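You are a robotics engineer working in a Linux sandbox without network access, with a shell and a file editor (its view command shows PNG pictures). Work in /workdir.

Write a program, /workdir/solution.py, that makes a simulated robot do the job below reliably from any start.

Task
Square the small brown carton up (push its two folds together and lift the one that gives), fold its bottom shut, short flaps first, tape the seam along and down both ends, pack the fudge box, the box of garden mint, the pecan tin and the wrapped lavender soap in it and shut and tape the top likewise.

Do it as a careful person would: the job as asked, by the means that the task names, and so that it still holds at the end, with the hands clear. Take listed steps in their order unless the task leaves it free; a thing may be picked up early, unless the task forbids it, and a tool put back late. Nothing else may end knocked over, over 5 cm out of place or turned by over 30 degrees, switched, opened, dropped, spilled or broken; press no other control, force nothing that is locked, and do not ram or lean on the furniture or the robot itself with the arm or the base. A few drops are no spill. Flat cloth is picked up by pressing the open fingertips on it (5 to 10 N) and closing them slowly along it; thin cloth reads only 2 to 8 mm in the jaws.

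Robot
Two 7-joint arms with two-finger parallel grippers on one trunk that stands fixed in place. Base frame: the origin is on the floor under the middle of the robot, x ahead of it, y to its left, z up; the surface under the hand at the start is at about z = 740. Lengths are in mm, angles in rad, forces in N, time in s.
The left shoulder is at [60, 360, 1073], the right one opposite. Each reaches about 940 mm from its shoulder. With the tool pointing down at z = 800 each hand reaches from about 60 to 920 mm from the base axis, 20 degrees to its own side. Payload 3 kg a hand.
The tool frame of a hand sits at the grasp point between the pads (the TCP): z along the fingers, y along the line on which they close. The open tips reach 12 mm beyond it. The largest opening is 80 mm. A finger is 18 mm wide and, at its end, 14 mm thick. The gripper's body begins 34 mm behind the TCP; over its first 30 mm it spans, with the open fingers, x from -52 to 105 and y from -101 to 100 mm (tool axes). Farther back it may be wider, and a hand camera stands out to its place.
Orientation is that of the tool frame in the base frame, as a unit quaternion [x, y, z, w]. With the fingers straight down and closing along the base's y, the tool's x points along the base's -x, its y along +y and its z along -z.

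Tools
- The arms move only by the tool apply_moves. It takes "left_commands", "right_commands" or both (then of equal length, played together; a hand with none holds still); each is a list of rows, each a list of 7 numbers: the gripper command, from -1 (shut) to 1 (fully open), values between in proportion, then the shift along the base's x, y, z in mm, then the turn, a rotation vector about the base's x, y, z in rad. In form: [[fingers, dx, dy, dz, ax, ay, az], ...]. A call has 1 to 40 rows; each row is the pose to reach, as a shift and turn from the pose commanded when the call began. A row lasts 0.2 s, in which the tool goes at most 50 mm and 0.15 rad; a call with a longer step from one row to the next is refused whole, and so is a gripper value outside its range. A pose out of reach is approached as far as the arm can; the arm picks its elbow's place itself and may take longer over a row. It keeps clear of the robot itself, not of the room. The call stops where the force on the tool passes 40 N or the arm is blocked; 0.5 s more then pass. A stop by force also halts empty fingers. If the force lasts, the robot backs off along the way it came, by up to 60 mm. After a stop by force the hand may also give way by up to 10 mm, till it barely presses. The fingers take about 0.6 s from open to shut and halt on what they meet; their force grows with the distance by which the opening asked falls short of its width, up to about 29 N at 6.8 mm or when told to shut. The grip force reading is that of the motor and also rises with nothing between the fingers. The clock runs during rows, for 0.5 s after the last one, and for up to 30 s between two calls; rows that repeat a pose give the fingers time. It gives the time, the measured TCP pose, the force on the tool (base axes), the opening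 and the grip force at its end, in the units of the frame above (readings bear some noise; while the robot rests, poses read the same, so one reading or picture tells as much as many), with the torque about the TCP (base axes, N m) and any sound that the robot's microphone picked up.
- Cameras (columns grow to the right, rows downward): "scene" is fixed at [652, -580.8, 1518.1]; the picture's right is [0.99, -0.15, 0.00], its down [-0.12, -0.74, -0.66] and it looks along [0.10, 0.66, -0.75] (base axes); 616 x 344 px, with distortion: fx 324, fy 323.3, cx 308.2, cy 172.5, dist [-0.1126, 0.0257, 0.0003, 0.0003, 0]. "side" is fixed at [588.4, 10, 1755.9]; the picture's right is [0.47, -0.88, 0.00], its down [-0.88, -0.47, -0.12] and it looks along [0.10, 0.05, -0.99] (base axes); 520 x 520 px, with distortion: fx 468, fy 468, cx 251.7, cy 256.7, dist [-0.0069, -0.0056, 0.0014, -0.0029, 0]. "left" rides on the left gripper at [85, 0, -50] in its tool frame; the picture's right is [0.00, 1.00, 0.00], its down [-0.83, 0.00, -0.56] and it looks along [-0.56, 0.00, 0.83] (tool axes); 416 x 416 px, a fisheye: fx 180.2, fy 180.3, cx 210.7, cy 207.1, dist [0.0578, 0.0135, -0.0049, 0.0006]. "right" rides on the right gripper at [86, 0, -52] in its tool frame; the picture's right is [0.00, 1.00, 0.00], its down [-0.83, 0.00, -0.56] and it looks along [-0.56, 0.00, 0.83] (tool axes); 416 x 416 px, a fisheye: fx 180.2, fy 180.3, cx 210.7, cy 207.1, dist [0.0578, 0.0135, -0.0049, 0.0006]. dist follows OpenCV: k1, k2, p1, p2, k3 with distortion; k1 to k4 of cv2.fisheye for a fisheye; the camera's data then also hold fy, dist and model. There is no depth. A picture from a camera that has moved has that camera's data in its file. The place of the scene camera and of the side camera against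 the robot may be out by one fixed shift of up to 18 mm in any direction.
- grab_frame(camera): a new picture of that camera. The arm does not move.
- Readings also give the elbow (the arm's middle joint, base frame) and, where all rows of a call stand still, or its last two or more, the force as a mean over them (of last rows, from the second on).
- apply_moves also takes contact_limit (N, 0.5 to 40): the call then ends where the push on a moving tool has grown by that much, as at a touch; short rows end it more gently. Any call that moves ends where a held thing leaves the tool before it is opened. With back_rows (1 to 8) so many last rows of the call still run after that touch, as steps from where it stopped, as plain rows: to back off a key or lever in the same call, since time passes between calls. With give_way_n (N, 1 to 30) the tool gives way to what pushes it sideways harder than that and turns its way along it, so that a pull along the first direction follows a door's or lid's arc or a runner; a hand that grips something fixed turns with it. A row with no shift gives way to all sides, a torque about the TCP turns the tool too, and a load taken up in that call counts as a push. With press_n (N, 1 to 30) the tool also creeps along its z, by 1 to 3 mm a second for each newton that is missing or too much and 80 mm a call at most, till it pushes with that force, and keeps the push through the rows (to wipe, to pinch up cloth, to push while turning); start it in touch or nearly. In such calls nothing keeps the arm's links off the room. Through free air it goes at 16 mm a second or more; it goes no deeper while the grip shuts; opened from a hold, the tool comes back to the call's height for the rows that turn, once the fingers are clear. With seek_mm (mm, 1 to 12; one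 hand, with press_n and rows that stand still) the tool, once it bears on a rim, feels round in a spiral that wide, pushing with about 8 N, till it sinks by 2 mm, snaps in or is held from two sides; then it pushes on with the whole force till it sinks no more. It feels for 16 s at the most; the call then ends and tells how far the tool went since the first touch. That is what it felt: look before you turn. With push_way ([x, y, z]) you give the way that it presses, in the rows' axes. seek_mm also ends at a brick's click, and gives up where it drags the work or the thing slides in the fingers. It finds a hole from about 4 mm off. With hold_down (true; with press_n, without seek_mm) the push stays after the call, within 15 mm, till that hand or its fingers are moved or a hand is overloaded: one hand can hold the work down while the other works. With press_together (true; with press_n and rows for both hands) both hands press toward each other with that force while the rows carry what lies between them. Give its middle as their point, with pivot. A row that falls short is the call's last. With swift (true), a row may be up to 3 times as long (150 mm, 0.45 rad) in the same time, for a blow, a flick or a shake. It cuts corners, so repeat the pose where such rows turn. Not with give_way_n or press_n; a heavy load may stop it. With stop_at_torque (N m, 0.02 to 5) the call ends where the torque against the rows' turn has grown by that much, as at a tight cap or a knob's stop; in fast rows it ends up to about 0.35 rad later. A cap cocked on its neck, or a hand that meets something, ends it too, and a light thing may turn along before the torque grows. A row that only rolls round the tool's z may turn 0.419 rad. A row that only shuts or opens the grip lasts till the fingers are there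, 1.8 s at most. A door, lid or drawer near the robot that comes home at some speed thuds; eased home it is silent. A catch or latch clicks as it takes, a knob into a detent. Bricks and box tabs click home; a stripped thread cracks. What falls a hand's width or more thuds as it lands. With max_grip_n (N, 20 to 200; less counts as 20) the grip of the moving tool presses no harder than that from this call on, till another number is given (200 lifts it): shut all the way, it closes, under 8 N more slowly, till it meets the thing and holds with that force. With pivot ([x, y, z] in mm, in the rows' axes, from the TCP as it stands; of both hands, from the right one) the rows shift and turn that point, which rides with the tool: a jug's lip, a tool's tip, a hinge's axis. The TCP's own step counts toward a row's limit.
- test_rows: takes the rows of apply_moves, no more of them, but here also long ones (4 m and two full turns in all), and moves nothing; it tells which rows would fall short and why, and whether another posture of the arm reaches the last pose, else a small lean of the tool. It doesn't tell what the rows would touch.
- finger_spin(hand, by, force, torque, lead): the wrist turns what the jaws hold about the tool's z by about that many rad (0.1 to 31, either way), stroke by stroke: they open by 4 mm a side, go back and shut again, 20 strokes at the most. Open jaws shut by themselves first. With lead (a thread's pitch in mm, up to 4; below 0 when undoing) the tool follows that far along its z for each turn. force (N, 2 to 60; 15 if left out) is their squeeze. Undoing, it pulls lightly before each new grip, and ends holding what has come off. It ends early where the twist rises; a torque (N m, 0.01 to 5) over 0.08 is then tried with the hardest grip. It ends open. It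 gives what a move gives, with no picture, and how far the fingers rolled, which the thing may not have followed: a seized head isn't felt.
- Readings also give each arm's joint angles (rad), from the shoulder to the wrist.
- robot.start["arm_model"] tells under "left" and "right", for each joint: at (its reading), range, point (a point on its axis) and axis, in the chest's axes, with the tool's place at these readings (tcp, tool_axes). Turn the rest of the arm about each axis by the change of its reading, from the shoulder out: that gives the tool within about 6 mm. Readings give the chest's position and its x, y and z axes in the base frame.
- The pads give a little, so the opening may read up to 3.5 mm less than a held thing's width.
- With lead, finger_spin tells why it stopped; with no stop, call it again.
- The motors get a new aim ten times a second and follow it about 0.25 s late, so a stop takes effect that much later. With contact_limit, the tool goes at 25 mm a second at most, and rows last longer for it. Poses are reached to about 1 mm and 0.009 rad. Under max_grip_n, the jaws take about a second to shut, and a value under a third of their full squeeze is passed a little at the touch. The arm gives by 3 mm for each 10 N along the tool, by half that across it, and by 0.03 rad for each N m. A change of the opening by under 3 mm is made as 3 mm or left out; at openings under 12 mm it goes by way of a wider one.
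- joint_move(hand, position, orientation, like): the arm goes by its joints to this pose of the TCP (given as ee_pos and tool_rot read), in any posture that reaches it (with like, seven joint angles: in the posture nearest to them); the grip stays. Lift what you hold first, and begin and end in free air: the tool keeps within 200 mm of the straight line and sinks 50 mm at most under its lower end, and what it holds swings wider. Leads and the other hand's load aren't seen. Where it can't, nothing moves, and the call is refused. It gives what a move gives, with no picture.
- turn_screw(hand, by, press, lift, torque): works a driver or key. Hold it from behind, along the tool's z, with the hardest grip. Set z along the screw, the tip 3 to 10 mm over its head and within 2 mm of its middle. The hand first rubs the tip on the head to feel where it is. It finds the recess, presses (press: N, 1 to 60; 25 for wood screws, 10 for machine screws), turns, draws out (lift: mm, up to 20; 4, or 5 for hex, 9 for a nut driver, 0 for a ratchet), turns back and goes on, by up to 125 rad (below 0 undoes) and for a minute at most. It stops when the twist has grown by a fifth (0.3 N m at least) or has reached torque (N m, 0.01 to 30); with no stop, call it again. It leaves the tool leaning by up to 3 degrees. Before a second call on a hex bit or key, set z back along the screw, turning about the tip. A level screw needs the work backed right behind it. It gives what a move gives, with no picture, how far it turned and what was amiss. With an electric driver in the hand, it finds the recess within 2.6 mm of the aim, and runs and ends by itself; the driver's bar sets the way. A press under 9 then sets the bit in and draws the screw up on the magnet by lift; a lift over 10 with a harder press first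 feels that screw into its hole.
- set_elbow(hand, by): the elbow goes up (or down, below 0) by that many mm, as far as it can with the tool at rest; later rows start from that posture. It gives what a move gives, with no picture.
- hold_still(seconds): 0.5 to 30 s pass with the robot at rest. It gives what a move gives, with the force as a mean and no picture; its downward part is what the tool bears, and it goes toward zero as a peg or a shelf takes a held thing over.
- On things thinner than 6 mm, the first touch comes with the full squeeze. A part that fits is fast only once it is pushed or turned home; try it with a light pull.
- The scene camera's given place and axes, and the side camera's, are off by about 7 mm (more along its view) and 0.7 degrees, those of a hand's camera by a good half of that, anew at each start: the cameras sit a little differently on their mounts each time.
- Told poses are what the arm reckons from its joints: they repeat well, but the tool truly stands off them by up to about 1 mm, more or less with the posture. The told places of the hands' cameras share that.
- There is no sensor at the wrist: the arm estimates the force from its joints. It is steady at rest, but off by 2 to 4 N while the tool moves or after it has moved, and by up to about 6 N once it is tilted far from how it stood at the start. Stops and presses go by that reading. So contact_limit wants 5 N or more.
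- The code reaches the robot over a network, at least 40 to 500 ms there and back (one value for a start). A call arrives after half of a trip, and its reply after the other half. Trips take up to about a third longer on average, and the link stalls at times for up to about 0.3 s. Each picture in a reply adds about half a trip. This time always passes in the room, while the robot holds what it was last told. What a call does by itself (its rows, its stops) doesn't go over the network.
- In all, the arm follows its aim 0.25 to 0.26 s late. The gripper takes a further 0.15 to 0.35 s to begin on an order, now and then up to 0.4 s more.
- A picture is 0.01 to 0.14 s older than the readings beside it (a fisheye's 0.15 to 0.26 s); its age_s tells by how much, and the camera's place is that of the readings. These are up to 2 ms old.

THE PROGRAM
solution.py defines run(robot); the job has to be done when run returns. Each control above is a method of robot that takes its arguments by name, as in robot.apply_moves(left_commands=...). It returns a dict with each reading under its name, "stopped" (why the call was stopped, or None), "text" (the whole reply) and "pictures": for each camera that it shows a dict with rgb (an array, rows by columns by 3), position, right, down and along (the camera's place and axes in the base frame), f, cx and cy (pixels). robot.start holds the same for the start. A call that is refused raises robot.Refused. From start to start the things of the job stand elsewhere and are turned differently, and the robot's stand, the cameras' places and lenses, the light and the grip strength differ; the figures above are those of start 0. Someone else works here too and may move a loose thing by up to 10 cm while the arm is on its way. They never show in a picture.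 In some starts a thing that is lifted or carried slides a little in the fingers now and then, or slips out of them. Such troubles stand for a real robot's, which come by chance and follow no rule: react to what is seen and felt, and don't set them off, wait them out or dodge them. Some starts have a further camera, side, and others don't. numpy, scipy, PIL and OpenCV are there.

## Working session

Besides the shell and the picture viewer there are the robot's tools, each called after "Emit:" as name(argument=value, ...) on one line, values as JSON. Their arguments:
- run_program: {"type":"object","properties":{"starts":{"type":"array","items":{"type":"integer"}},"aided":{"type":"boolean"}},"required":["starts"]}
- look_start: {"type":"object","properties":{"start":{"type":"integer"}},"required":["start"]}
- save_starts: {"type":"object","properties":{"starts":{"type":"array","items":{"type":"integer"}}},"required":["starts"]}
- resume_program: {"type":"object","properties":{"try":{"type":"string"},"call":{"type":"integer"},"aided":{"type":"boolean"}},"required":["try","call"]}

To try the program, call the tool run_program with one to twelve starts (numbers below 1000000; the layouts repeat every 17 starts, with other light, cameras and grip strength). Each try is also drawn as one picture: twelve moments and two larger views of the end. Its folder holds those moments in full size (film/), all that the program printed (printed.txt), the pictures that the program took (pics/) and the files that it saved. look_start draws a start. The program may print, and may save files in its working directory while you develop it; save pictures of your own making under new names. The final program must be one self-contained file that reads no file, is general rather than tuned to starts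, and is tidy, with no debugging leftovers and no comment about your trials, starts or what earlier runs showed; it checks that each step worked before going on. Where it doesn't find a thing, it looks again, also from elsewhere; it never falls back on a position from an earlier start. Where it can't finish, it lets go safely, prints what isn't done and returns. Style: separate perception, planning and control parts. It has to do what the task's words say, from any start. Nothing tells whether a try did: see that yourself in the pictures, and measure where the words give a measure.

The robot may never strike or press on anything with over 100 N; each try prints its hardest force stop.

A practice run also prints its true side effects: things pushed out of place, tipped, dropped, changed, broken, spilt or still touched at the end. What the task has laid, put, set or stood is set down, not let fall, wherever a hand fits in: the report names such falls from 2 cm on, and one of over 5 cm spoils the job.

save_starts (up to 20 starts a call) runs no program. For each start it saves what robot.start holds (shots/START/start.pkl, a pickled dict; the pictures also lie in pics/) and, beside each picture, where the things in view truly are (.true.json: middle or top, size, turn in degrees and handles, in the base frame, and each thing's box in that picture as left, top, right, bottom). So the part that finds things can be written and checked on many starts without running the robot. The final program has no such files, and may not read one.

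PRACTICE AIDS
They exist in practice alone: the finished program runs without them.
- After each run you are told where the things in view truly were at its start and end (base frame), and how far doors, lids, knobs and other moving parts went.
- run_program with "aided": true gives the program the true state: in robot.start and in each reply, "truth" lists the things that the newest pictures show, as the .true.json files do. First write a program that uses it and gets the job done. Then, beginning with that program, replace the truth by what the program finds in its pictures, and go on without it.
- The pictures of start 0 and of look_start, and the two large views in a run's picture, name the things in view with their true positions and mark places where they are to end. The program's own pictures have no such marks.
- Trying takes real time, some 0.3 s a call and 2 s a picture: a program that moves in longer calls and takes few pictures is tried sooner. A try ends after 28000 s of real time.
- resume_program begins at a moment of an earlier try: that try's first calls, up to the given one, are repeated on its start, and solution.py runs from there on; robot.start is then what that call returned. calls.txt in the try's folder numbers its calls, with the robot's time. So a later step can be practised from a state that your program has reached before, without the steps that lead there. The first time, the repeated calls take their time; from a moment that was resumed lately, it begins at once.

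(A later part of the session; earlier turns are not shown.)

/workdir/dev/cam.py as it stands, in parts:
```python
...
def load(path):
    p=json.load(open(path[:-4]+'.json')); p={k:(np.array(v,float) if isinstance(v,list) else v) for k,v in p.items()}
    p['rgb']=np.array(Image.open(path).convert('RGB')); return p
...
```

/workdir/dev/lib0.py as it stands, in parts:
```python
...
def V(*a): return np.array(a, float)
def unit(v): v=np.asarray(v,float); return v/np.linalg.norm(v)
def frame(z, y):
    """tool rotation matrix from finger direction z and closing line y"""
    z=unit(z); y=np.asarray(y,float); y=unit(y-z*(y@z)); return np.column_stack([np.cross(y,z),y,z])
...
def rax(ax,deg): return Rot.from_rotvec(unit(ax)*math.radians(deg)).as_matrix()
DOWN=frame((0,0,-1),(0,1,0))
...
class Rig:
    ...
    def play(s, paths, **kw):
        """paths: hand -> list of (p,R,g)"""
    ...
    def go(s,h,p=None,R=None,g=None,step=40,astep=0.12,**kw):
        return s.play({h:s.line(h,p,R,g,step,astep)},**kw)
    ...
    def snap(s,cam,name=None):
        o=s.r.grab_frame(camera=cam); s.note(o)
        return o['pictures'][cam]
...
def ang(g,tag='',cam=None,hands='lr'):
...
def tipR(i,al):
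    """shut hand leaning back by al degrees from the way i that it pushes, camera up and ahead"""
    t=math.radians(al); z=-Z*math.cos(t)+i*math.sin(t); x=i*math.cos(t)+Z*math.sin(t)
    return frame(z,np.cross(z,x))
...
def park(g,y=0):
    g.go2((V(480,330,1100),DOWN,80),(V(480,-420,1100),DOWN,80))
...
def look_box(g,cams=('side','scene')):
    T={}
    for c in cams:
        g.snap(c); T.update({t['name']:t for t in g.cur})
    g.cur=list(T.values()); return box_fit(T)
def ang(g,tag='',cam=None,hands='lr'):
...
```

View /workdir/runs/019_start8/film.png

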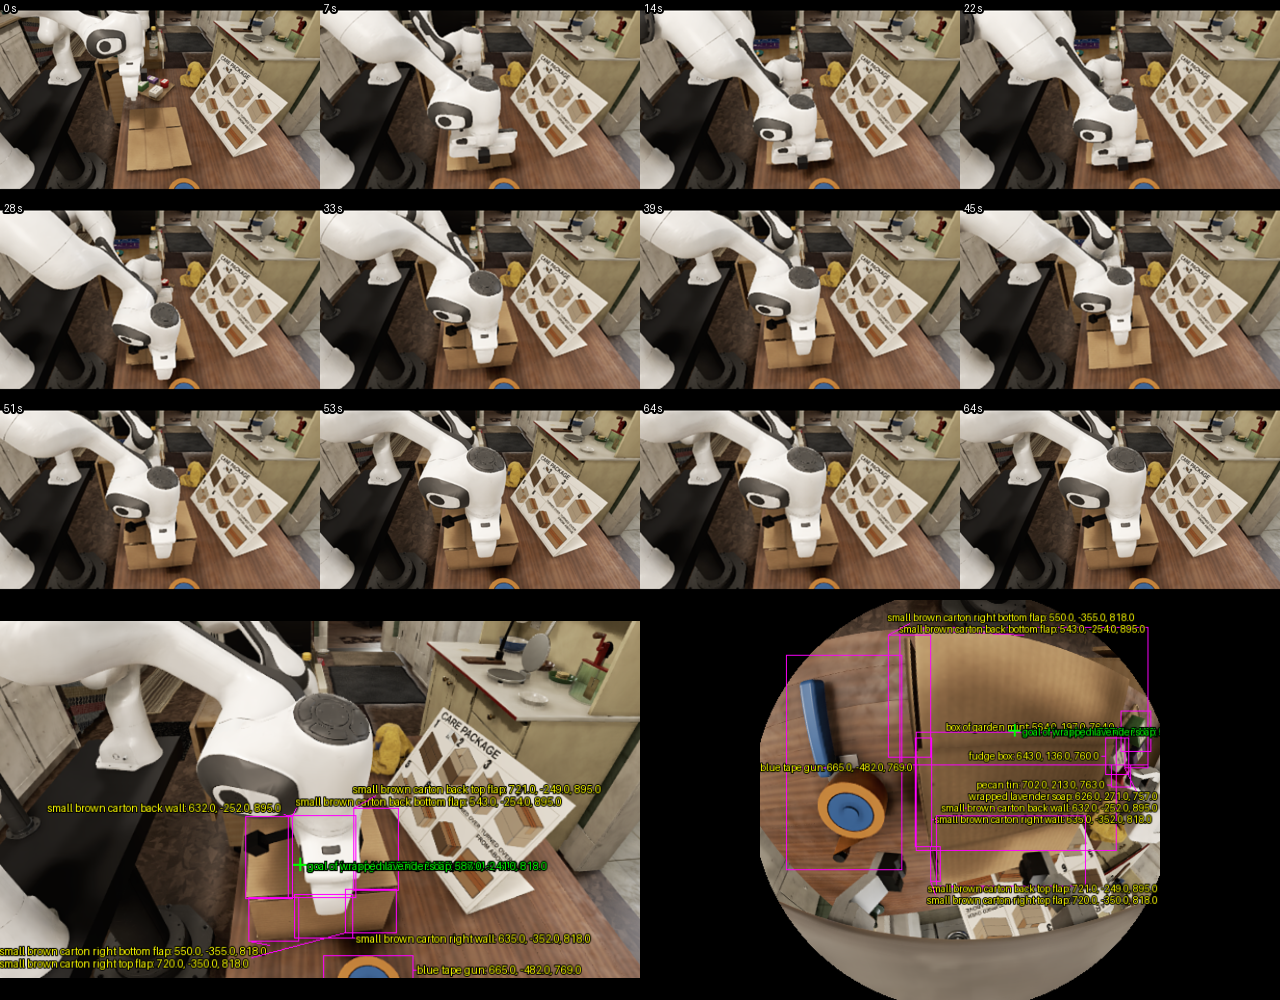

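```bash
cd /workdir; for r in 020 021 022 023 024 025 026 027 028; do echo "== $r"; cut -c1-190 runs/${r}_start8/printed.txt | grep -v '^   err' | head -14; done
```

```text
== 020
[hold] W 87.5,88,93 B 0,0,?,0 T 0,0,?,0 in [588, -245, 819] -86 t0  |l [630,-122,842] F[-1,6,-1] w50 |r [638,-369,843] F[1,-10,1] w50
[rolled] W 91.6,92,88 B 0,0,?,0 T 1,2,1,0 in [515, -165, 818] -85 t0  |l [659,-30,890] F[-1,-4,0] w50 |r [668,-269,890] F[3,-2,3] w50
[down] W 91.2,91,89 B 0,0,?,? T 5,4,1,0 in [507, -163, 819] -86 t0  |l [659,-30,866] F[-2,-1,1] w50 |r [669,-269,866] F[3,-6,3] w50
[stood] W ?,85,95 B ?,0,?,0 T ?,2,?,0 in [504, -163, 818] -86 t0  |l [480,330,1100] F[0,1,0] w80 |r [481,-420,1100] F[0,0,0] w80
   left [494.0, -63.0, 819.0] [0.01, -0.08, 1.0] 0.0
   right [510.0, -276.0, 818.0] [-0.01, 0.08, -1.0] -0.0
Traceback (most recent call last):
  File "solution.py", line 191, in run
    park(g); ang(g,'stood','side'); g.snap('scene'); parts(g); parts(g,'top')
                                                     ~~~~~^^^
== 021
Traceback (most recent call last):
  File "solution.py", line 192, in run
    g=Rig(robot); g.snap('side'); O,u,v=sq_frames(g)
                                        ~~~~~~~~~^^^
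  File "solution.py", line 118, in sq_frames
    c=g.truth['small brown carton inside']; yaw=c['yaw']
      ~~~~~~~^^^^^^^^^^^^^^^^^^^^^^^^^^^^^
KeyError: 'small brown carton inside'
== 022
[hold] W69.7 B 0,1,0,0 T 0,0,0,? c[631,-246,847] u-84/16 v0 |l [629,-127,842] F[1,1,-2] |r [637,-363,842] F[2,-4,1]
[roll 0] W66.5 B 0,1,?,0 T 0,0,1,0 c[632,-229,859] u-77/14 v-8 |l [632,-123,927] F[0,-1,0] |r [639,-357,927] F[1,-3,0]
[roll 4] W64.7 B 0,1,?,0 T 0,0,1,0 c[630,-201,857] u-79/11 v-11 |l [643,-99,921] F[-1,-1,0] |r [650,-332,920] F[2,-3,0]
[roll 8] W69.9 B 0,1,?,0 T 0,0,1,0 c[633,-170,814] u-76/-0 v0 |l [651,-76,910] F[-1,-4,0] |r [659,-307,911] F[2,-2,3]
[roll 12] W57.9 B 0,1,?,0 T 1,0,1,0 c[627,-140,807] u-76/-0 v-0 |l [658,-50,899] F[-1,-3,1] |r [666,-283,899] F[2,-3,2]
[roll 16] W47.4 B 0,1,?,0 T 1,0,1,0 c[618,-113,799] u-75/0 v0 |l [660,-32,890] F[-2,-3,0] |r [667,-265,890] F[2,-2,2]
[down] W35.4 B 0,1,?,0 T 2,0,0,0 c[615,-105,787] u-75/-0 v-0 |l [660,-34,867] F[-1,-5,3] |r [668,-266,867] F[3,-5,6]
[stood] W52.0 B ?,1,?,0 T 2,?,?,? c[618,-73,803] u-67/0 v-0 |l [481,330,1100] F[0,0,0] |r [480,-420,1100] F[-1,1,-1]
== 023
   STOP stopped in row 5 (right hand): the force on the tool passed its limit at 40 N (the readings are from
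table 0 0 [-6.5 -1.1 13.3] [ 0.1 10.4  9.8] [0. 0.] [ -0.4 -10.3  11.5] [0. 0.] [ 9.2 -0.2  7.7] [ 0. -0.] [-0.1  0.2  1.9] [-0. -0.]
table 45 0 [-6.9  0.1 15.5] [-1.9 11.1 11.9] [0. 0.] [-1.5 -9.1 11.2] [0. 0.] [10.6 -1.2 11.1] [ 0. -0.] [-7.4 -3.6 13. ] [0. 0.]
card 0 0 [-4.8 -1.6 15. ] [-1.4  7.1 12.9] [  2. -21.] [-2.1 -6.2 12.6] [ 3. -2.] [ 5.7  1.3 12. ] [-19.   0.] [-7.8 -0.1 15.9] [-0.  2.]
card 45 0 [-5.8 -0.6 21.7] [-1.   8.9 19.2] [  2. -20.] [ 0.2 -6.6 19.4] [ 3. -5.] [ 8.4  2.  17.9] [-20.  -2.] [-7.7  1.  20.8] [-1. -0.]
card 45 50 [-5.1 -1.4 21.7] [ 1.1  6.8 18.7] [  1. -19.] [ 0.1 -7.9 18. ] [ 2. -3.] [ 8.5  0.8 18.3] [-20.   1.] [-6.4 -0.1 21.4] [-1.  3.]
== 024
[0] W85.2 B 0,0,0,0 T 0,0,?,0 c[632,-245,819] u-88/-0 v0 |l [623,-64,906] F[0,-2,0] |r [632,-343,962] F[0,-1,0]
[a] W85.2 B 0,0,?,0 T 0,0,0,0 c[632,-245,819] u-88/-0 v0 |l [628,-92,932] F[-1,-4,-1] |r [638,-399,932] F[2,-1,0]
[b] W85.2 B 0,0,?,0 T 0,0,0,0 c[632,-245,819] u-88/-0 v0 |l [629,-103,842] F[0,-2,-1] |r [637,-389,842] F[2,0,1]
[4] W85.3 B 0,0,?,0 T 0,0,0,0 c[632,-245,818] u-88/-0 v0 |l [629,-118,842] F[0,-1,-2] |r [637,-373,843] F[3,-1,1]
[0] W87.3 B 0,0,?,0 T 0,0,0,0 c[628,-244,819] u-86/-0 v0 |l [629,-121,842] F[0,-1,-1] |r [637,-369,842] F[1,-2,1]
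[-2] W87.4 B 0,0,?,0 T 0,0,?,0 c[628,-245,819] u-86/-0 v-0 |l [629,-122,842] F[-1,4,0] |r [637,-369,842] F[2,-6,1]
[-4] W87.4 B 0,0,?,0 T 0,0,?,0 c[627,-245,819] u-86/0 v-0 |l [630,-122,842] F[-1,5,0] |r [637,-369,842] F[2,-8,1]
[-5] W87.4 B 0,0,?,0 T 0,0,?,0 c[626,-245,820] u-87/1 v0 |l [630,-122,842] F[-1,7,-1] |r [637,-369,842] F[2,-11,0]
[-6] W86.9 B 0,0,?,0 T 0,0,?,0 c[625,-246,822] u-87/2 v-0 |l [631,-122,842] F[-1,9,0] |r [637,-369,843] F[3,-13,0]
[-7] W70.6 B 0,1,0,0 T 0,0,0,? c[631,-246,846] u-84/15 v0 |l [630,-127,842] F[0,2,0] |r [636,-364,843] F[3,-5,2]
[3s] W70.2 B 0,1,0,0 T 0,0,0,? c[631,-246,846] u-84/16 v0 |l [630,-127,842] F[0,2,0] |r [636,-364,843] F[3,-5,2]
== 025
20 0 0
[hold] W66.3 B 0,0,0,? T 0,0,0,0 c[632,-247,835] u-88/10 v-0 |r [635,-363,824] F[3,-3,2]
[lift] W65.1 B 0,0,0,0 T 0,0,?,0 c[632,-239,834] u-88/10 v0 |r [636,-362,855] F[3,-2,1]
[2s] W64.8 B 0,0,0,0 T 0,0,?,0 c[632,-239,834] u-88/10 v0 |r [636,-362,855] F[3,-2,1]
20 50 0
[hold] W61.8 B 0,0,0,? T 0,0,0,0 c[632,-242,829] u-88/8 v-0 |r [636,-357,820] F[2,-5,1]
[lift] W62.5 B 0,0,0,0 T 0,0,0,0 c[632,-231,828] u-88/8 v0 |r [636,-357,850] F[1,-3,2]
[2s] W61.9 B 0,0,0,0 T 0,0,0,0 c[632,-231,830] u-88/8 v0 |r [636,-357,850] F[1,-3,2]
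0 50 0
[hold] W37.3 B 0,0,0,0 T 0,0,0,0 c[633,-230,795] u-89/-8 v0 |r [636,-350,839] F[2,-4,3]
[lift] W48.6 B 0,0,0,0 T 0,0,?,0 c[633,-212,800] u-89/-0 v-0 |r [635,-350,869] F[3,-1,3]
[2s] W48.6 B 0,0,0,0 T 0,0,0,0 c[633,-212,800] u-89/-0 v-0 |r [635,-350,869] F[3,-1,3]
10 50 45
[hold] W17.9 B 1,0,0,0 T 0,0,0,0 c[631,-170,767] u-87/-0 v-0 |r [640,-314,834] F[2,-2,1]
== 026
lane 0 [-4.2 -0.7  9.1] [4.6 0.3 6.7] [-20.  -1.] [-4.5  0.7  5.7] [1. 1.]
off 0 [-3.7 -1.5  9.1] [ 4.6 -1.2  7.5] [-17.  -0.] [-4.5 -0.5  9.9] [2. 1.]
lane 20 [-4.1 -3.   9.3] [ 3.  -0.9  7.6] [-19.  -0.] [-4.7  0.  10.1] [1. 1.]
back 20 [-4.5 -0.1 10.3] [3.3 0.3 8.3] [-22.  -0.] [-5.7  1.1 11.8] [-0.  0.]
back -20 [-5.  -1.7 11.8] [5.2 1.  9.8] [-21.   1.] [-5.3 -0.6 11.1] [-0.  1.]
== 027
20 58 0
[hold] W85.0 B 0,0,?,0 T 0,0,0,0 c[632,-246,819] u-88/-0 v0 |r [636,-374,872] F[3,-6,2]
[v+15] W84.8 B 0,0,?,0 T 0,0,0,0 c[632,-246,819] u-88/0 v0 |r [650,-373,872] F[0,-6,2]
[z+15] W84.8 B 0,0,?,0 T 0,0,0,0 c[632,-245,820] u-88/1 v0 |r [651,-373,887] F[3,-6,1]
20 5 0
[hold] W84.6 B 0,0,?,0 T 0,0,0,0 c[632,-246,819] u-88/0 v0 |r [636,-369,819] F[3,-7,2]
[v+15] W84.6 B 0,0,?,0 T 0,0,0,0 c[632,-246,819] u-88/0 v0 |r [651,-369,820] F[1,-7,2]
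[z+15] W84.6 B 0,0,?,0 T 0,0,0,0 c[632,-244,820] u-88/0 v0 |r [651,-369,834] F[3,-7,2]
20 58 30
[hold] W84.1 B 0,0,?,0 T 0,0,0,0 c[632,-246,819] u-88/0 v-0 |r [666,-374,872] F[2,-7,1]
[v+15] W83.9 B 0,0,?,0 T 0,0,0,0 c[632,-246,819] u-88/0 v0 |r [681,-373,872] F[1,-7,1]
[z+15] W83.9 B 0,0,?,0 T 0,0,0,0 c[632,-245,820] u-88/1 v0 |r [680,-373,888] F[2,-6,1]
50 58 0
[hold] W83.9 B 0,0,0,0 T 0,0,0,0 c[632,-245,818] u-88/0 v-0 |r [636,-375,880] F[2,-6,1]
== 028
[top] W85.2 B 0,0,0,0 T 0,0,0,0 c[632,-246,818] u-88/-0 v0 |r [632,-246,911] F[0,-1,3]
[v+15] W84.7 B 0,0,0,0 T 0,0,2,0 c[639,-246,820] u-88/-0 v-2 |r [647,-245,912] F[-2,0,6]
[v0] W84.6 B 0,0,1,0 T 0,0,1,0 c[633,-246,819] u-88/0 v0 |r [632,-245,911] F[3,1,4]
[hold] W84.4 B 0,0,1,0 T 0,0,?,0 c[634,-246,819] u-88/-0 v0 |l [630,-126,844] F[0,-1,0] |r [638,-372,845] F[3,-4,2]
[tog] W68.0 B 0,0,?,0 T 0,0,1,0 c[634,-246,835] u-88/10 v-0 |l [630,-131,844] F[-1,-2,0] |r [637,-367,844] F[3,-3,1]
[tog v] W55.0 B 0,0,1,? T 0,0,1,0 c[634,-249,847] u-88/18 v-0 |l [646,-140,844] F[-1,-2,0] |r [652,-357,844] F[1,-4,2]
[tog z] W48.3 B 0,0,?,0 T 0,0,1,0 c[634,-246,856] u-88/23 v-0 |l [646,-148,865] F[0,-1,-1] |r [652,-350,864] F[2,-5,2]
[]
```

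```bash
cd /workdir; python3 -c "
import pickle,numpy as np
for S in (0,8,16):
    s=pickle.load(open('shots/%d/start.pkl'%S,'rb'))
    if S==8: print([k for k in s]); print(s['arm_model'])
    print(S,{k:s[k] for k in s if 'chest' in k},s['left_joint angles'],s['right_joint angles'])
"; cat dev/mont.py dev/up.py dev/cam.py
```

```text
0 {'chest position': [0.1, -0.1, 1072.9], 'chest axes': [[1.0, 0.0, 0.0], [0.0, 1.0, 0.0], [0.0, 0.0, 1.0]]} [-0.007, -0.141, 0.065, 2.229, 0.01, 1.054, 0.052] [0.168, 0.101, 0.077, 2.112, -0.009, 0.93, 0.25]
['stopped', 'text', 'time_s', 'left_ee_pos', 'left_tool_rot', 'left_ft_force', 'left_torque', 'left_gripper_width', 'left_grip_force', 'left_joint angles', 'left_elbow', 'right_ee_pos', 'right_tool_rot', 'right_ft_force', 'right_torque', 'right_gripper_width', 'right_grip_force', 'right_joint angles', 'right_elbow', 'chest position', 'chest axes', 'pictures', 'arm_model']
{'left': {'at': [0.11711, 0.02653, 0.0857, 2.25723, -0.00314, 0.8587, 0.20525], 'range': [[-2.86234, 2.86234], [-1.72788, 1.72788], [-2.86234, 2.86234], [0.10472, 3.03687], [-2.86234, 2.86234], [-0.57596, 3.12414], [-3.64774, 2.07694]], 'point': [[60.0, 360.0, 0.0], [60.0, 360.0, 0.0], [68.3, 359.0, 315.9], [149.1, 342.4, 313.7], [486.4, 272.6, 125.0], [486.4, 272.6, 125.0], [572.5, 254.8, 18.0]], 'axis': [[0.0, 0.0, -1.0], [0.1168, 0.9932, 0.0], [-0.0263, 0.0031, -0.9997], [0.2014, 0.9795, -0.0023], [-0.7408, 0.1538, 0.6539], [0.2034, 0.9791, 0.0001], [0.0006, -0.0002, 1.0]], 'slides': [False, False, False, False, False, False, False], 'tcp': [572.5, 254.8, -82.0], 'tool_axes': [[-1.0, -0.0005, 0.0006], [-0.0005, 1.0, 0.0002], [-0.0006, 0.0002, -1.0]]}, 'right': {'at': [0.32184, 0.04625, 0.085, 2.25147, -0.00506, 0.84491, 0.41068], 'range': [[-2.86234, 2.86234], [-1.72788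, 1.72788], [-2.86234, 2.86234], [0.10472, 3.03687], [-2.86234, 2.86234], [-0.57596, 3.12414], [-3.64774, 2.07694]], 'point': [[60.0, -360.0, 0.0], [60.0, -360.0, 0.0], [73.8, -355.4, 315.7], [149.5, -322.8, 311.9], [463.2, -186.8, 118.4], [463.2, -186.8, 118.4], [543.8, -151.8, 11.3]], 'axis': [[0.0, 0.0, 1.0], [-0.3163, 0.9487, 0.0], [0.0438, 0.0146, 0.9989], [-0.3956, 0.9184, 0.0039], [0.6854, 0.2981, -0.6644], [-0.3987, 0.9171, 0.0001], [-0.0007, -0.0002, -1.0]], 'slides': [False, False, False, False, False, False, False], 'tcp': [543.7, -151.8, -88.7], 'tool_axes': [[-1.0, 0.0005, 0.0007], [0.0005, 1.0, -0.0002], [-0.0007, -0.0002, -1.0]]}}
8 {'chest position': [0.1, 0.1, 1072.9], 'chest axes': [[1.0, 0.0, 0.0], [0.0, 1.0, 0.0], [0.0, 0.0, 1.0]]} [0.117, 0.026, 0.086, 2.257, -0.003, 0.859, 0.206] [0.321, 0.045, 0.086, 2.251, -0.005, 0.845, 0.41]
16 {'chest position': [0.0, 0.1, 1073.0], 'chest axes': [[1.0, 0.0, 0.0], [0.0, 1.0, 0.0], [0.0, 0.0, 1.0]]} [0.099, -0.246, 0.161, 2.52, 0.052, 0.866, 0.222] [0.222, 0.023, 0.079, 2.128, -0.002, 0.991, 0.3]
import sys
from PIL import Image, ImageDraw
# mont.py out cols scale files...
out=sys.argv[1]; cols=int(sys.argv[2]); s=float(sys.argv[3]); fs=sys.argv[4:]
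ims=[Image.open(f).convert('RGB') for f in fs]
ims=[i.resize((int(i.width*s),int(i.height*s)),Image.LANCZOS) for i in ims]
w=max(i.width for i in ims);h=max(i.height for i in ims)
rows=(len(ims)+cols-1)//cols
M=Image.new('RGB',(w*cols,h*rows))
for k,i in enumerate(ims):
    d=ImageDraw.Draw(i); t=fs[k][-32:]; d.rectangle((0,0,6*len(t)+2,11),fill=(0,0,0)); d.text((1,0),t,fill=(255,255,0))
    M.paste(i,((k%cols)*w,(k//cols)*h))
M.save(out)
import sys
from PIL import Image
# usage: up.py out scale in [crop l t r b]
out=sys.argv[1]; s=float(sys.argv[2]); im=Image.open(sys.argv[3])
if len(sys.argv)>4: im=im.crop(tuple(int(a) for a in sys.argv[4:8]))
im.resize((int(im.width*s),int(im.height*s)),Image.LANCZOS).save(out)
import json, numpy as np, cv2
from PIL import Image
def load(path):
    p=json.load(open(path[:-4]+'.json')); p={k:(np.array(v,float) if isinstance(v,list) else v) for k,v in p.items()}
    p['rgb']=np.array(Image.open(path).convert('RGB')); return p
def project(pic,P):
    P=np.asarray(P,float); d=P-pic['position']
    x,y,z=d@pic['right'],d@pic['down'],d@pic['along']
    k=pic.get('dist',np.zeros(5)); fy=pic.get('fy',pic['f'])
    if pic.get('model')=='fisheye':
        r=np.hypot(x,y)+1e-9; t=np.arctan2(r,z); td=t*(1+k[0]*t**2+k[1]*t**4+k[2]*t**6+k[3]*t**8)
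        a,b=x/r*td,y/r*td
    else:
        x,y=x/z,y/z; r2=x*x+y*y; f=1+k[0]*r2+k[1]*r2**2+k[4]*r2**3
        a=x*f+2*k[2]*x*y+k[3]*(r2+2*x*x); b=y*f+k[2]*(r2+2*y*y)+2*k[3]*x*y
    return np.stack([pic['cx']+pic['f']*a,pic['cy']+fy*b],-1)
def ortho(pic,o,ex,ey,xr,yr,res):
    X,Y=np.meshgrid(np.arange(xr[0],xr[1],res),np.arange(yr[1],yr[0],-res))
    uv=project(pic,o+X[...,None]*ex+Y[...,None]*ey).astype(np.float32)
    return cv2.remap(pic['rgb'],uv[...,0],uv[...,1],cv2.INTER_CUBIC)
```

```bash
cd /workdir; cat > dev/ik.py <<'EOF'
import pickle, numpy as np, math, sys
sys.path.insert(0,'/workdir/dev')
from lib0 import *
from scipy.optimize import least_squares
S=pickle.load(open('/workdir/shots/8/start.pkl','rb')); M=S['arm_model']; CH=np.array([0,0,1073.])
def rod(a,t):
    K=np.array([[0,-a[2],a[1]],[a[2],0,-a[0]],[-a[1],a[0],0]]); return np.eye(3)+math.sin(t)*K+(1-math.cos(t))*K@K
def fk(h,q):
    m=M[h]; R=np.eye(3); t=np.zeros(3); P=[];A=[]
    for i in range(7):
        a=unit(m['axis'][i]); p=np.array(m['point'][i]); P.append(R@p+t+CH); A.append(R@a)
        r=rod(a,q[i]-m['at'][i]); t=t+R@(p-r@p); R=R@r
    return R@np.array(m['tcp'])+t+CH,R@np.array(m['tool_axes']).T,np.array(P),np.array(A)
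def step(h,q,p,R,it=30):
    rg=np.array(M[h]['range']); q=np.array(q,float); mid=rg.mean(1); half=(rg[:,1]-rg[:,0])/2
    for _ in range(it):
        a,B,P,A=fk(h,q); e=np.r_[(p-a)/300,Rot.from_matrix(R@B.T).as_rotvec()]
        J=np.vstack([np.cross(A,a-P).T/300,A.T]); z=(q-mid)/half
        w=np.clip(1-np.abs(z)**8,0.02,1); Jw=J*w
        Ji=(w[:,None]*Jw.T)@np.linalg.inv(Jw@Jw.T+1e-4*np.eye(6))
        dq=Ji@e+(np.eye(7)-Ji@J)@(-0.08*z**3*half)
        q=np.clip(q+dq*min(1,0.2/(np.abs(dq).max()+1e-9)),rg[:,0],rg[:,1])
    a,B,P,A=fk(h,q)
    return q,np.linalg.norm(p-a),np.degrees(np.linalg.norm(Rot.from_matrix(R@B.T).as_rotvec())),P
def follow(h,poses,q=None,quiet=False,n=12):
    q=M[h]['at'] if q is None else q; out=[]
    for p,R in [x[:2] for x in poses]:
        p0,R0=fk(h,q)[:2]; rv=Rot.from_matrix(R@R0.T).as_rotvec()
        for k in range(1,n+1): q,e,ea,P=step(h,q,p0+(p-p0)*k/n,Rot.from_rotvec(rv*k/n).as_matrix()@R0,5 if k<n else 30)
        rg=np.array(M[h]['range']); mg=np.minimum(q-rg[:,0],rg[:,1]-q)
        out.append((e,ea,mg.min(),int(mg.argmin())+1))
        if not quiet: print(h,np.round(p),'err %.0f %.0f'%(e,ea),'q',np.round(q,2).tolist(),'margin %.2f j%d'%(mg.min(),mg.argmin()+1),'elbow',np.round(P[3]),'wrist',np.round(P[5]))
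    return q,out
EOF
cat > dev/t.py <<'EOF'
from ik import *
for h,y in (('right',-245),('right',-100),('left',-100),('left',0)):
  for x in (480,530,650):
    s=''
    for tilt in (45,60,75,90):
      for yy in ((0,1,0),(0,0,1),(0,0,-1)):
        z=V(math.sin(math.radians(tilt)),0,-math.cos(math.radians(tilt)))
        R0=frame(-Z,(0,1,0) if yy[1] else (yy[2],0,0))
        q,o=follow(h,[(V(x,y,1000),R0),(V(x,y,895),frame(z,yy))],quiet=True)
        s+=' %s'%('%5.2f'%o[-1][2] if o[-1][0]<2 and o[-1][1]<1 else '  -- ')
      s+=' |'
    print(h[0],x,y,s)
EOF
cd dev; time python3 t.py
```

```text
r 480 -245    --   0.33  0.32 |   --   0.12   --  |   --    --    --  |   --    --    --  |
r 530 -245   0.35  0.47  0.43 |  0.12  0.14  0.19 |   --    --   0.12 |   --    --   0.24 |
r 650 -245   0.11  0.63  0.11 |   --   0.19   --  |   --    --    --  |   --    --    --  |
r 480 -100   0.30  0.57  0.52 |  0.20  0.28  0.45 |   --   0.06  0.39 |   --    --   0.39 |
r 530 -100   0.35  0.67  0.65 |  0.21  0.29  0.58 |   --    --   0.49 |   --    --   0.48 |
r 650 -100   0.31  0.56  0.77 |  0.06  0.31  0.56 |   --    --   0.39 |   --    --   0.39 |
l 480 -100   0.69  0.93  0.21 |  0.44  0.91   --  |  0.14  0.89   --  |   --   0.86   --  |
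l 530 -100   0.68  1.04  0.26 |  0.45  1.02  0.12 |  0.14  0.92   --  |   --   0.83   --  |
l 650 -100   0.72  0.95  0.30 |  0.43  1.00  0.15 |  0.12  0.96   --  |   --   0.85   --  |
l 480 0   0.46  0.70  0.52 |  0.29  0.66  0.46 |  0.23  0.62  0.17 |  0.10  0.62  0.09 |
l 530 0   0.45  0.82  0.61 |  0.25  0.77  0.49 |  0.19  0.71  0.10 |   --   0.65  0.08 |
l 650 0   0.51  0.82  0.63 |  0.27  0.86  0.48 |  0.17  0.64  0.07 |   --   0.59   --  |
real	0m7.615s
user	0m7.612s
sys	0m0.107s
```

```bash
cd /workdir; cat >> dev/lib0.py <<'EOF'
def flat_axes(Q):
    u=unit(Q[:,0]*V(1,1,0)); return u,np.cross(Z,u)
def tip_up(g,h,c,u,v,dbg=True):
    """pinch the upper near flap of the lying tube and stand the tube on its far flaps"""
    hinge=c-50.5*v+76.75*Z; R=frame(v,Z if h=='left' else -Z); p=hinge-50*v
    g.go(h,p-70*v+Z*60,R,50); g.go(h,p-70*v); g.go(h,p,step=20); g.go(h,g=0); ang(g,'pinch','side',hands=h[0])
    piv=c+125.5*v; piv[2]=740; arm=p-piv
    path=[]
    for a in range(5,91,5):
        Q=rax(u,-a); back=200*min(1,a/45)
        path.append((piv-back*v+Q@arm,Q@R,0))
    for i in range(0,18,3 if dbg else 18):
        g.play({h:path[i:i+(3 if dbg else 18)]}); ang(g,'tip%d'%(5*i+15),'side' if i in(6,15) else None,hands=h[0])
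EOF
cat > dev/e9.py <<'EOF'
def run(robot):
    g=Rig(robot); c,Q,th=look_box(g); u,v=flat_axes(Q)
    g.go('right',V(450,-560,1100),DOWN,80)
    g.go('left',V(480,-100,1050),frame(-Z,(1,0,0)))
    tip_up(g,'left',c,u,v); g.snap('scene')
    g.go('left',g=40); g.go('left',g.p['left']+Z*80); park(g); ang(g,'free',('side','scene'),hands='')
EOF
cat dev/lib0.py dev/e9.py > solution.py
```

```text
(no output)
```

Emit:
resume_program(try="019_start8", call=25, aided=true)

```text
start 8: the program crashed; ended at 65 s after 10 calls; force stops 0; side effects: none; picture: runs/029_start8/film.png
truly, at the start (base frame, mm): small brown carton middle [624.0, -102.0, 742.0], turned -88.0 degrees; fudge box middle [643.0, 136.0, 760.0], turned 53.0 degrees; small brown carton inside top [579.0, -103.0, 818.0], turned -88.0 degrees; box of garden mint middle [564.0, 197.0, 764.0], turned 53.0 degrees; pecan tin middle [702.0, 213.0, 763.0], turned 53.0 degrees; wrapped lavender soap middle [626.0, 271.0, 757.0], turned 53.0 degrees; small brown carton front bottom flap middle [535.0, -104.0, 742.0], turned to 0.0 degrees (shut 90.0, open 0.0); small brown carton left bottom flap middle [538.0, -74.0, 748.0], turned to 0.0 degrees (shut 90.0, open 0.0); small brown carton back bottom flap middle [539.0, -254.0, 751.0], turned to 0.0 degrees (shut 90.0, open 0.0); wooden gift tray middle [631.0, 202.0, 745.0], turned 53.0 degrees; small brown carton left wall middle [623.0, -71.0, 748.0], turned to 2.0 degrees (shut 90.0, open 0.0); small brown carton back wall middle [628.0, -251.0, 751.0], turned to 178.0 degrees (shut 90.0, open 0.0); small brown carton right bottom flap middle [543.0, -284.0, 744.0], turned to -0.0 degrees (shut 90.0, open 0.0); small brown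 carton right wall middle [628.0, -282.0, 744.0], turned to 2.0 degrees (shut 90.0, open 0.0); small brown carton left top flap middle [708.0, -69.0, 748.0], turned to 0.0 degrees (shut 90.0, open 0.0); small brown carton front top flap middle [712.0, -99.0, 742.0], turned to 0.0 degrees (shut 90.0, open 0.0)
truly, at the end (base frame, mm): small brown carton middle [632.0, -239.0, 742.0], turned -88.0 degrees; fudge box middle [643.0, 136.0, 760.0], turned 53.0 degrees; box of garden mint middle [564.0, 197.0, 764.0], turned 53.0 degrees; pecan tin middle [702.0, 213.0, 763.0], turned 53.0 degrees; wrapped lavender soap middle [626.0, 271.0, 757.0], turned 53.0 degrees; small brown carton back bottom flap middle [543.0, -254.0, 895.0], turned to 0.0 degrees (shut 90.0, open 0.0); small brown carton left bottom flap middle [544.0, -141.0, 819.0], turned to 0.0 degrees (shut 90.0, open 0.0); small brown carton back wall middle [632.0, -252.0, 895.0], turned to 94.8 degrees (shut 90.0, open 0.0); small brown carton left wall middle [629.0, -139.0, 819.0], turned to 85.2 degrees (shut 90.0, open 0.0); small brown carton back top flap middle [721.0, -249.0, 895.0], turned to 0.0 degrees (shut 90.0, open 0.0); small brown carton front bottom flap middle [543.0, -242.0, 742.0], turned to 0.0 degrees (shut 90.0, open 0.0); small brown carton left top flap middle [713.0, -136.0, 819.0], turned to 0.0 degrees (shut 90.0, open 0.0); small brown carton right bottom flap middle [550.0, -355.0, 818.0], turned to -0.0 degrees (shut 90.0, open 0.0); small brown carton right wall middle [635.0, -352.0, 818.0], turned to 85.2 degrees (shut 90.0, open 0.0); small brown carton front top flap middle [720.0, -237.0, 742.0], turned to 0.1 degrees (shut 90.0, open 0.0); small brown carton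 right top flap middle [720.0, -350.0, 818.0], turned to -0.0 degrees (shut 90.0, open 0.0)
truly, parts that move: small brown carton front bottom flap turns from 90 (shut) to 0 (open) degrees: 0 at the start, 0 to 0 on the way, 0 at the end; small brown carton left bottom flap turns from 90 (shut) to 0 (open) degrees: 0 at the start, 0 to 0 on the way, 0 at the end; small brown carton back bottom flap turns from 90 (shut) to 0 (open) degrees: 0 at the start, 0 to 0 on the way, 0 at the end; small brown carton left wall turns from 90 (shut) to 0 (open) degrees: 2 at the start, 2 to 85.2 on the way, 85.2 at the end; small brown carton back wall turns from 90 (shut) to 0 (open) degrees: 178 at the start, 94.8 to 178 on the way, 94.8 at the end; small brown carton right bottom flap turns from 90 (shut) to 0 (open) degrees: -0 at the start, -0 to -0 on the way, -0 at the end; small brown carton right wall turns from 90 (shut) to 0 (open) degrees: 2 at the start, 2 to 85.2 on the way, 85.2 at the end; small brown carton left top flap turns from 90 (shut) to 0 (open) degrees: 0 at the start, 0 to 0 on the way, 0 at the end
   SHORT left [ 89.9  23.7 -90.6]
   SHORT left [ 70.  113.1   2.9]
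   SHORT left [ 65.1 102.7  59.3]
   SHORT left [-4.  83.4 51.6]
[pinch] W85.2 B 0,0,0,0 T 0,0,0,0 c[632,-246,818] u-88/-0 v0 |l [527,-165,947] F[1,-1,-1]
Traceback (most recent call last):
  File "solution.py", line 240, in run
    tip_up(g,'left',c,u,v); g.snap('scene')
    ~~~~~~^^^^^^^^^^^^^^^^
  File "solution.py", line 235, in tip_up
    g.play({h:path[i:i+(3 if dbg else 18)]}); ang(g,'tip%d'%(5*i+15),'side' if i in(6,15) else None,hands=h[0])
    ~~~~~~^^^^^^^^^^^^^^^^^^^^^^^^^^^^^^^^^^
  File "solution.py", line 39, in play
    o=s.r.apply_moves(**args,**kw); s.last=o; s.note(o)
Refused: row 1 steps farther than a row can; nothing moved
```

```bash
cd /workdir; ls runs/029_start8/film; python3 dev/mont.py v/a.png 2 1 runs/029_start8/film/11*.png runs/029_start8/pics/*side.png; cat > dev/t.py <<'EOF'
from ik import *
v=V(1,0,0)
follow('left',[(V(623,-64,906),tipR(V(0,-1,0),52)),(V(480,-100,1050),frame(-Z,(1,0,0))),(V(457,-255,955),frame(v,Z)),(V(457,-255,895),frame(v,Z)),(V(530,-255,895),frame(v,Z))])
print(frame(v,Z)[:,0])
EOF
cd dev; python3 t.py
```

```text
00_52s.png
01_52s.png
02_53s.png
03_53s.png
04_53s.png
05_58s.png
06_58s.png
07_64s.png
08_64s.png
09_64s.png
10_65s.png
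11_65s.png
left [623. -64. 906.] err 0 0 q [0.36, 0.59, 0.2, 1.81, 1.28, 0.68, 1.05] margin 1.03 j7 elbow [ 281.  258. 1290.] wrist [ 547.   72. 1068.]
left [ 480. -100. 1050.] err 0 0 q [0.55, 0.25, 0.3, 1.81, -0.08, 1.1, -0.68] margin 1.23 j4 elbow [ 179.  257. 1359.] wrist [ 424.  -32. 1257.]
left [ 457. -255.  955.] err 0 0 q [1.33, 0.73, -0.11, 1.68, -1.77, 1.31, 0.88] margin 0.99 j2 elbow [ 134.   98. 1253.] wrist [ 250. -199. 1023.]
left [ 457. -255.  895.] err 0 0 q [1.41, 0.87, -0.21, 1.62, -1.71, 1.26, 0.95] margin 0.86 j2 elbow [ 123.   73. 1215.] wrist [ 250. -204.  967.]
left [ 530. -255.  895.] err 0 0 q [1.41, 0.97, -0.38, 1.48, -1.67, 1.09, 0.93] margin 0.75 j2 elbow [ 139.   64. 1187.] wrist [ 323. -202.  966.]
[0. 1. 0.]
```

View /workdir/v/a.png

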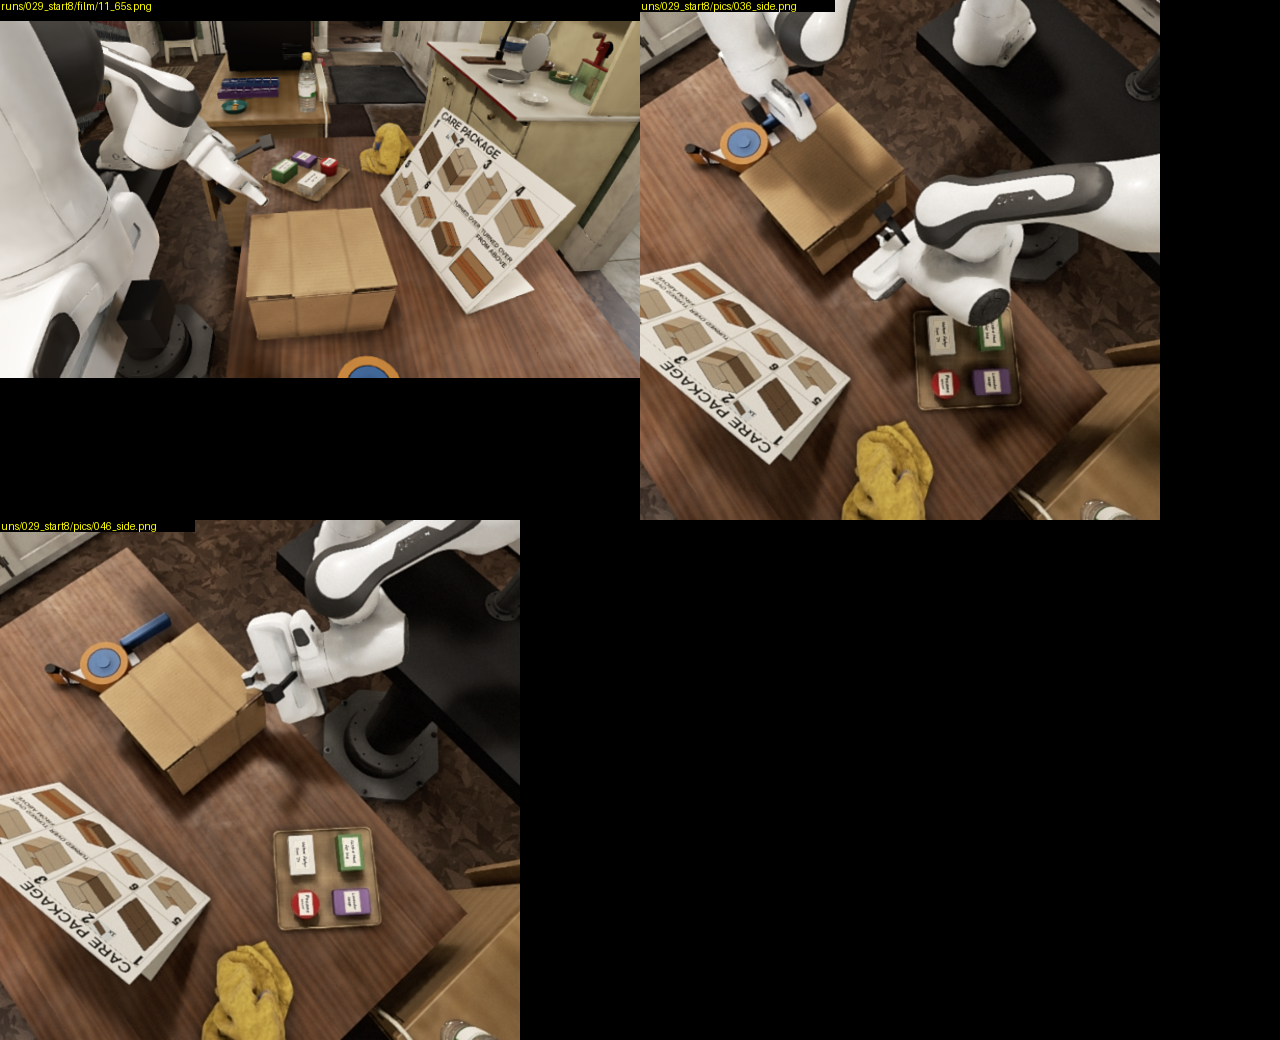

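```bash
cd /workdir; cat >> dev/lib0.py <<'EOF'
def probe(g,h,poses):
    rows=[[0]+[float(a) for a in p-g.p[h]]+[float(a) for a in Rot.from_matrix(R@g.R[h].T).as_rotvec()] for p,R in [x[:2] for x in poses]]
    o=g.r.test_rows(**{h+'_commands':rows}); return o['text']
EOF
cat > dev/e9.py <<'EOF'
def run(robot):
    g=Rig(robot); v=V(1,0,0)
    g.go('right',V(450,-560,1100),DOWN,80)
    g.go('left',V(480,-100,1050),frame(-Z,(1,0,0)))
    for p in ((457,-255,955),(530,-255,895),(530,-150,895),(530,-50,895)):
        print(p,probe(g,'left',[(V(*p),frame(v,Z))])[:420])
    g.go('left',V(480,330,1100),DOWN)
    g.go('right',V(500,-255,1050),frame(-Z,(-1,0,0)))
    for p in ((457,-255,955),(530,-255,895),(530,-100,895)):
        print(p,probe(g,'right',[(V(*p),frame(v,-Z))])[:420])
EOF
cat dev/lib0.py dev/e9.py > solution.py
```

```text
(no output)
```

Emit:
resume_program(try="019_start8", call=25)

```text
start 8: the program ran to its end; ended at 68 s after 11 calls; force stops 0; side effects: none; picture: runs/030_start8/film.png
truly, at the start (base frame, mm): small brown carton middle [624.0, -102.0, 742.0], turned -88.0 degrees; fudge box middle [643.0, 136.0, 760.0], turned 53.0 degrees; small brown carton inside top [579.0, -103.0, 818.0], turned -88.0 degrees; box of garden mint middle [564.0, 197.0, 764.0], turned 53.0 degrees; pecan tin middle [702.0, 213.0, 763.0], turned 53.0 degrees; wrapped lavender soap middle [626.0, 271.0, 757.0], turned 53.0 degrees; small brown carton front bottom flap middle [535.0, -104.0, 742.0], turned to 0.0 degrees (shut 90.0, open 0.0); small brown carton left bottom flap middle [538.0, -74.0, 748.0], turned to 0.0 degrees (shut 90.0, open 0.0); small brown carton back bottom flap middle [539.0, -254.0, 751.0], turned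 to 0.0 degrees (shut 90.0, open 0.0); wooden gift tray middle [631.0, 202.0, 745.0], turned 53.0 degrees; small brown carton left wall middle [623.0, -71.0, 748.0], turned to 2.0 degrees (shut 90.0, open 0.0); small brown carton back wall middle [628.0, -251.0, 751.0], turned to 178.0 degrees (shut 90.0, open 0.0); small brown carton right bottom flap middle [543.0, -284.0, 744.0], turned to -0.0 degrees (shut 90.0, open 0.0); small brown carton right wall middle [628.0, -282.0, 744.0], turned to 2.0 degrees (shut 90.0, open 0.0); small brown carton left top flap middle [708.0, -69.0, 748.0], turned to 0.0 degrees (shut 90.0, open 0.0); small brown carton front top flap middle [712.0, -99.0, 742.0], turned to 0.0 degrees (shut 90.0, open 0.0)
truly, at the end (base frame, mm): small brown carton middle [632.0, -239.0, 742.0], turned -88.0 degrees; fudge box middle [643.0, 136.0, 760.0], turned 53.0 degrees; box of garden mint middle [564.0, 197.0, 764.0], turned 53.0 degrees; pecan tin middle [702.0, 213.0, 763.0], turned 53.0 degrees; wrapped lavender soap middle [626.0, 271.0, 757.0], turned 53.0 degrees; small brown carton back bottom flap middle [543.0, -254.0, 895.0], turned to 0.0 degrees (shut 90.0, open 0.0); small brown carton back wall middle [632.0, -252.0, 895.0], turned to 94.8 degrees (shut 90.0, open 0.0); small brown carton right bottom flap middle [550.0, -355.0, 818.0], turned to -0.0 degrees (shut 90.0, open 0.0); small brown carton left bottom flap middle [544.0, -141.0, 819.0], turned to 0.0 degrees (shut 90.0, open 0.0); small brown carton back top flap middle [721.0, -249.0, 895.0], turned to 0.0 degrees (shut 90.0, open 0.0); small brown carton right wall middle [635.0, -352.0, 818.0], turned to 85.2 degrees (shut 90.0, open 0.0); small brown carton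 left wall middle [629.0, -139.0, 819.0], turned to 85.2 degrees (shut 90.0, open 0.0); lid middle [650.0, 560.0, 1010.0], turned 90.0 degrees; small brown carton front bottom flap middle [543.0, -242.0, 742.0], turned to 0.0 degrees (shut 90.0, open 0.0); small brown carton right top flap middle [720.0, -350.0, 818.0], turned to -0.0 degrees (shut 90.0, open 0.0); small brown carton left top flap middle [713.0, -136.0, 819.0], turned to 0.0 degrees (shut 90.0, open 0.0)
truly, parts that move: small brown carton front bottom flap turns from 90 (shut) to 0 (open) degrees: 0 at the start, 0 to 0 on the way, 0 at the end; small brown carton left bottom flap turns from 90 (shut) to 0 (open) degrees: 0 at the start, 0 to 0 on the way, 0 at the end; small brown carton back bottom flap turns from 90 (shut) to 0 (open) degrees: 0 at the start, 0 to 0 on the way, 0 at the end; small brown carton left wall turns from 90 (shut) to 0 (open) degrees: 2 at the start, 2 to 85.2 on the way, 85.2 at the end; small brown carton back wall turns from 90 (shut) to 0 (open) degrees: 178 at the start, 94.8 to 178 on the way, 94.8 at the end; small brown carton right bottom flap turns from 90 (shut) to 0 (open) degrees: -0 at the start, -0 to -0 on the way, -0 at the end; small brown carton right wall turns from 90 (shut) to 0 (open) degrees: 2 at the start, 2 to 85.2 on the way, 85.2 at the end; small brown carton left top flap turns from 90 (shut) to 0 (open) degrees: 0 at the start, 0 to 0 on the way, 0 at the end
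   SHORT left [ 89.7  24.1 -90. ]
(457, -255, 955) left hand would fall short: row 1 (row 1: joint 5, 7 at its end (1 is at the shoulder); short by 135.0 mm and 1.082 rad; another posture of the arm reaches the last pose)
(530, -255, 895) left hand would fall short: row 1 (row 1: joint 5, 7 at its end (1 is at the shoulder); short by 125.0 mm and 1.1 rad; another posture of the arm reaches the last pose)
(530, -150, 895) left hand would fall short: row 1 (row 1: joint 5, 7 at its end (1 is at the shoulder); short by 68.0 mm and 1.082 rad; another posture of the arm reaches the last pose)
(530, -50, 895) left hand would fall short: row 1 (row 1: joint 5, 7 at its end (1 is at the shoulder); short by 52.0 mm and 1.082 rad; another posture of the arm reaches the last pose)
(457, -255, 955) every row is in reach
(530, -255, 895) every row is in reach
(530, -100, 895) every row is in reach
```

```bash
cd /workdir; cat > dev/e9.py <<'EOF'
def run(robot):
    g=Rig(robot); c,Q,th=look_box(g); u,v=flat_axes(Q)
    g.go('right',V(450,-560,1100),DOWN,80)
    g.go('left',V(520,0,1050),DOWN); g.go('left',V(480,-100,1050),frame(-Z,(1,0,0)))
    tip_up(g,'left',c,u,v); g.snap('scene')
    g.go('left',g=40); g.go('left',g.p['left']+Z*80); park(g); ang(g,'free',('side','scene'),hands='')
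EOF
cat dev/lib0.py dev/e9.py > solution.py
```

```text
(no output)
```

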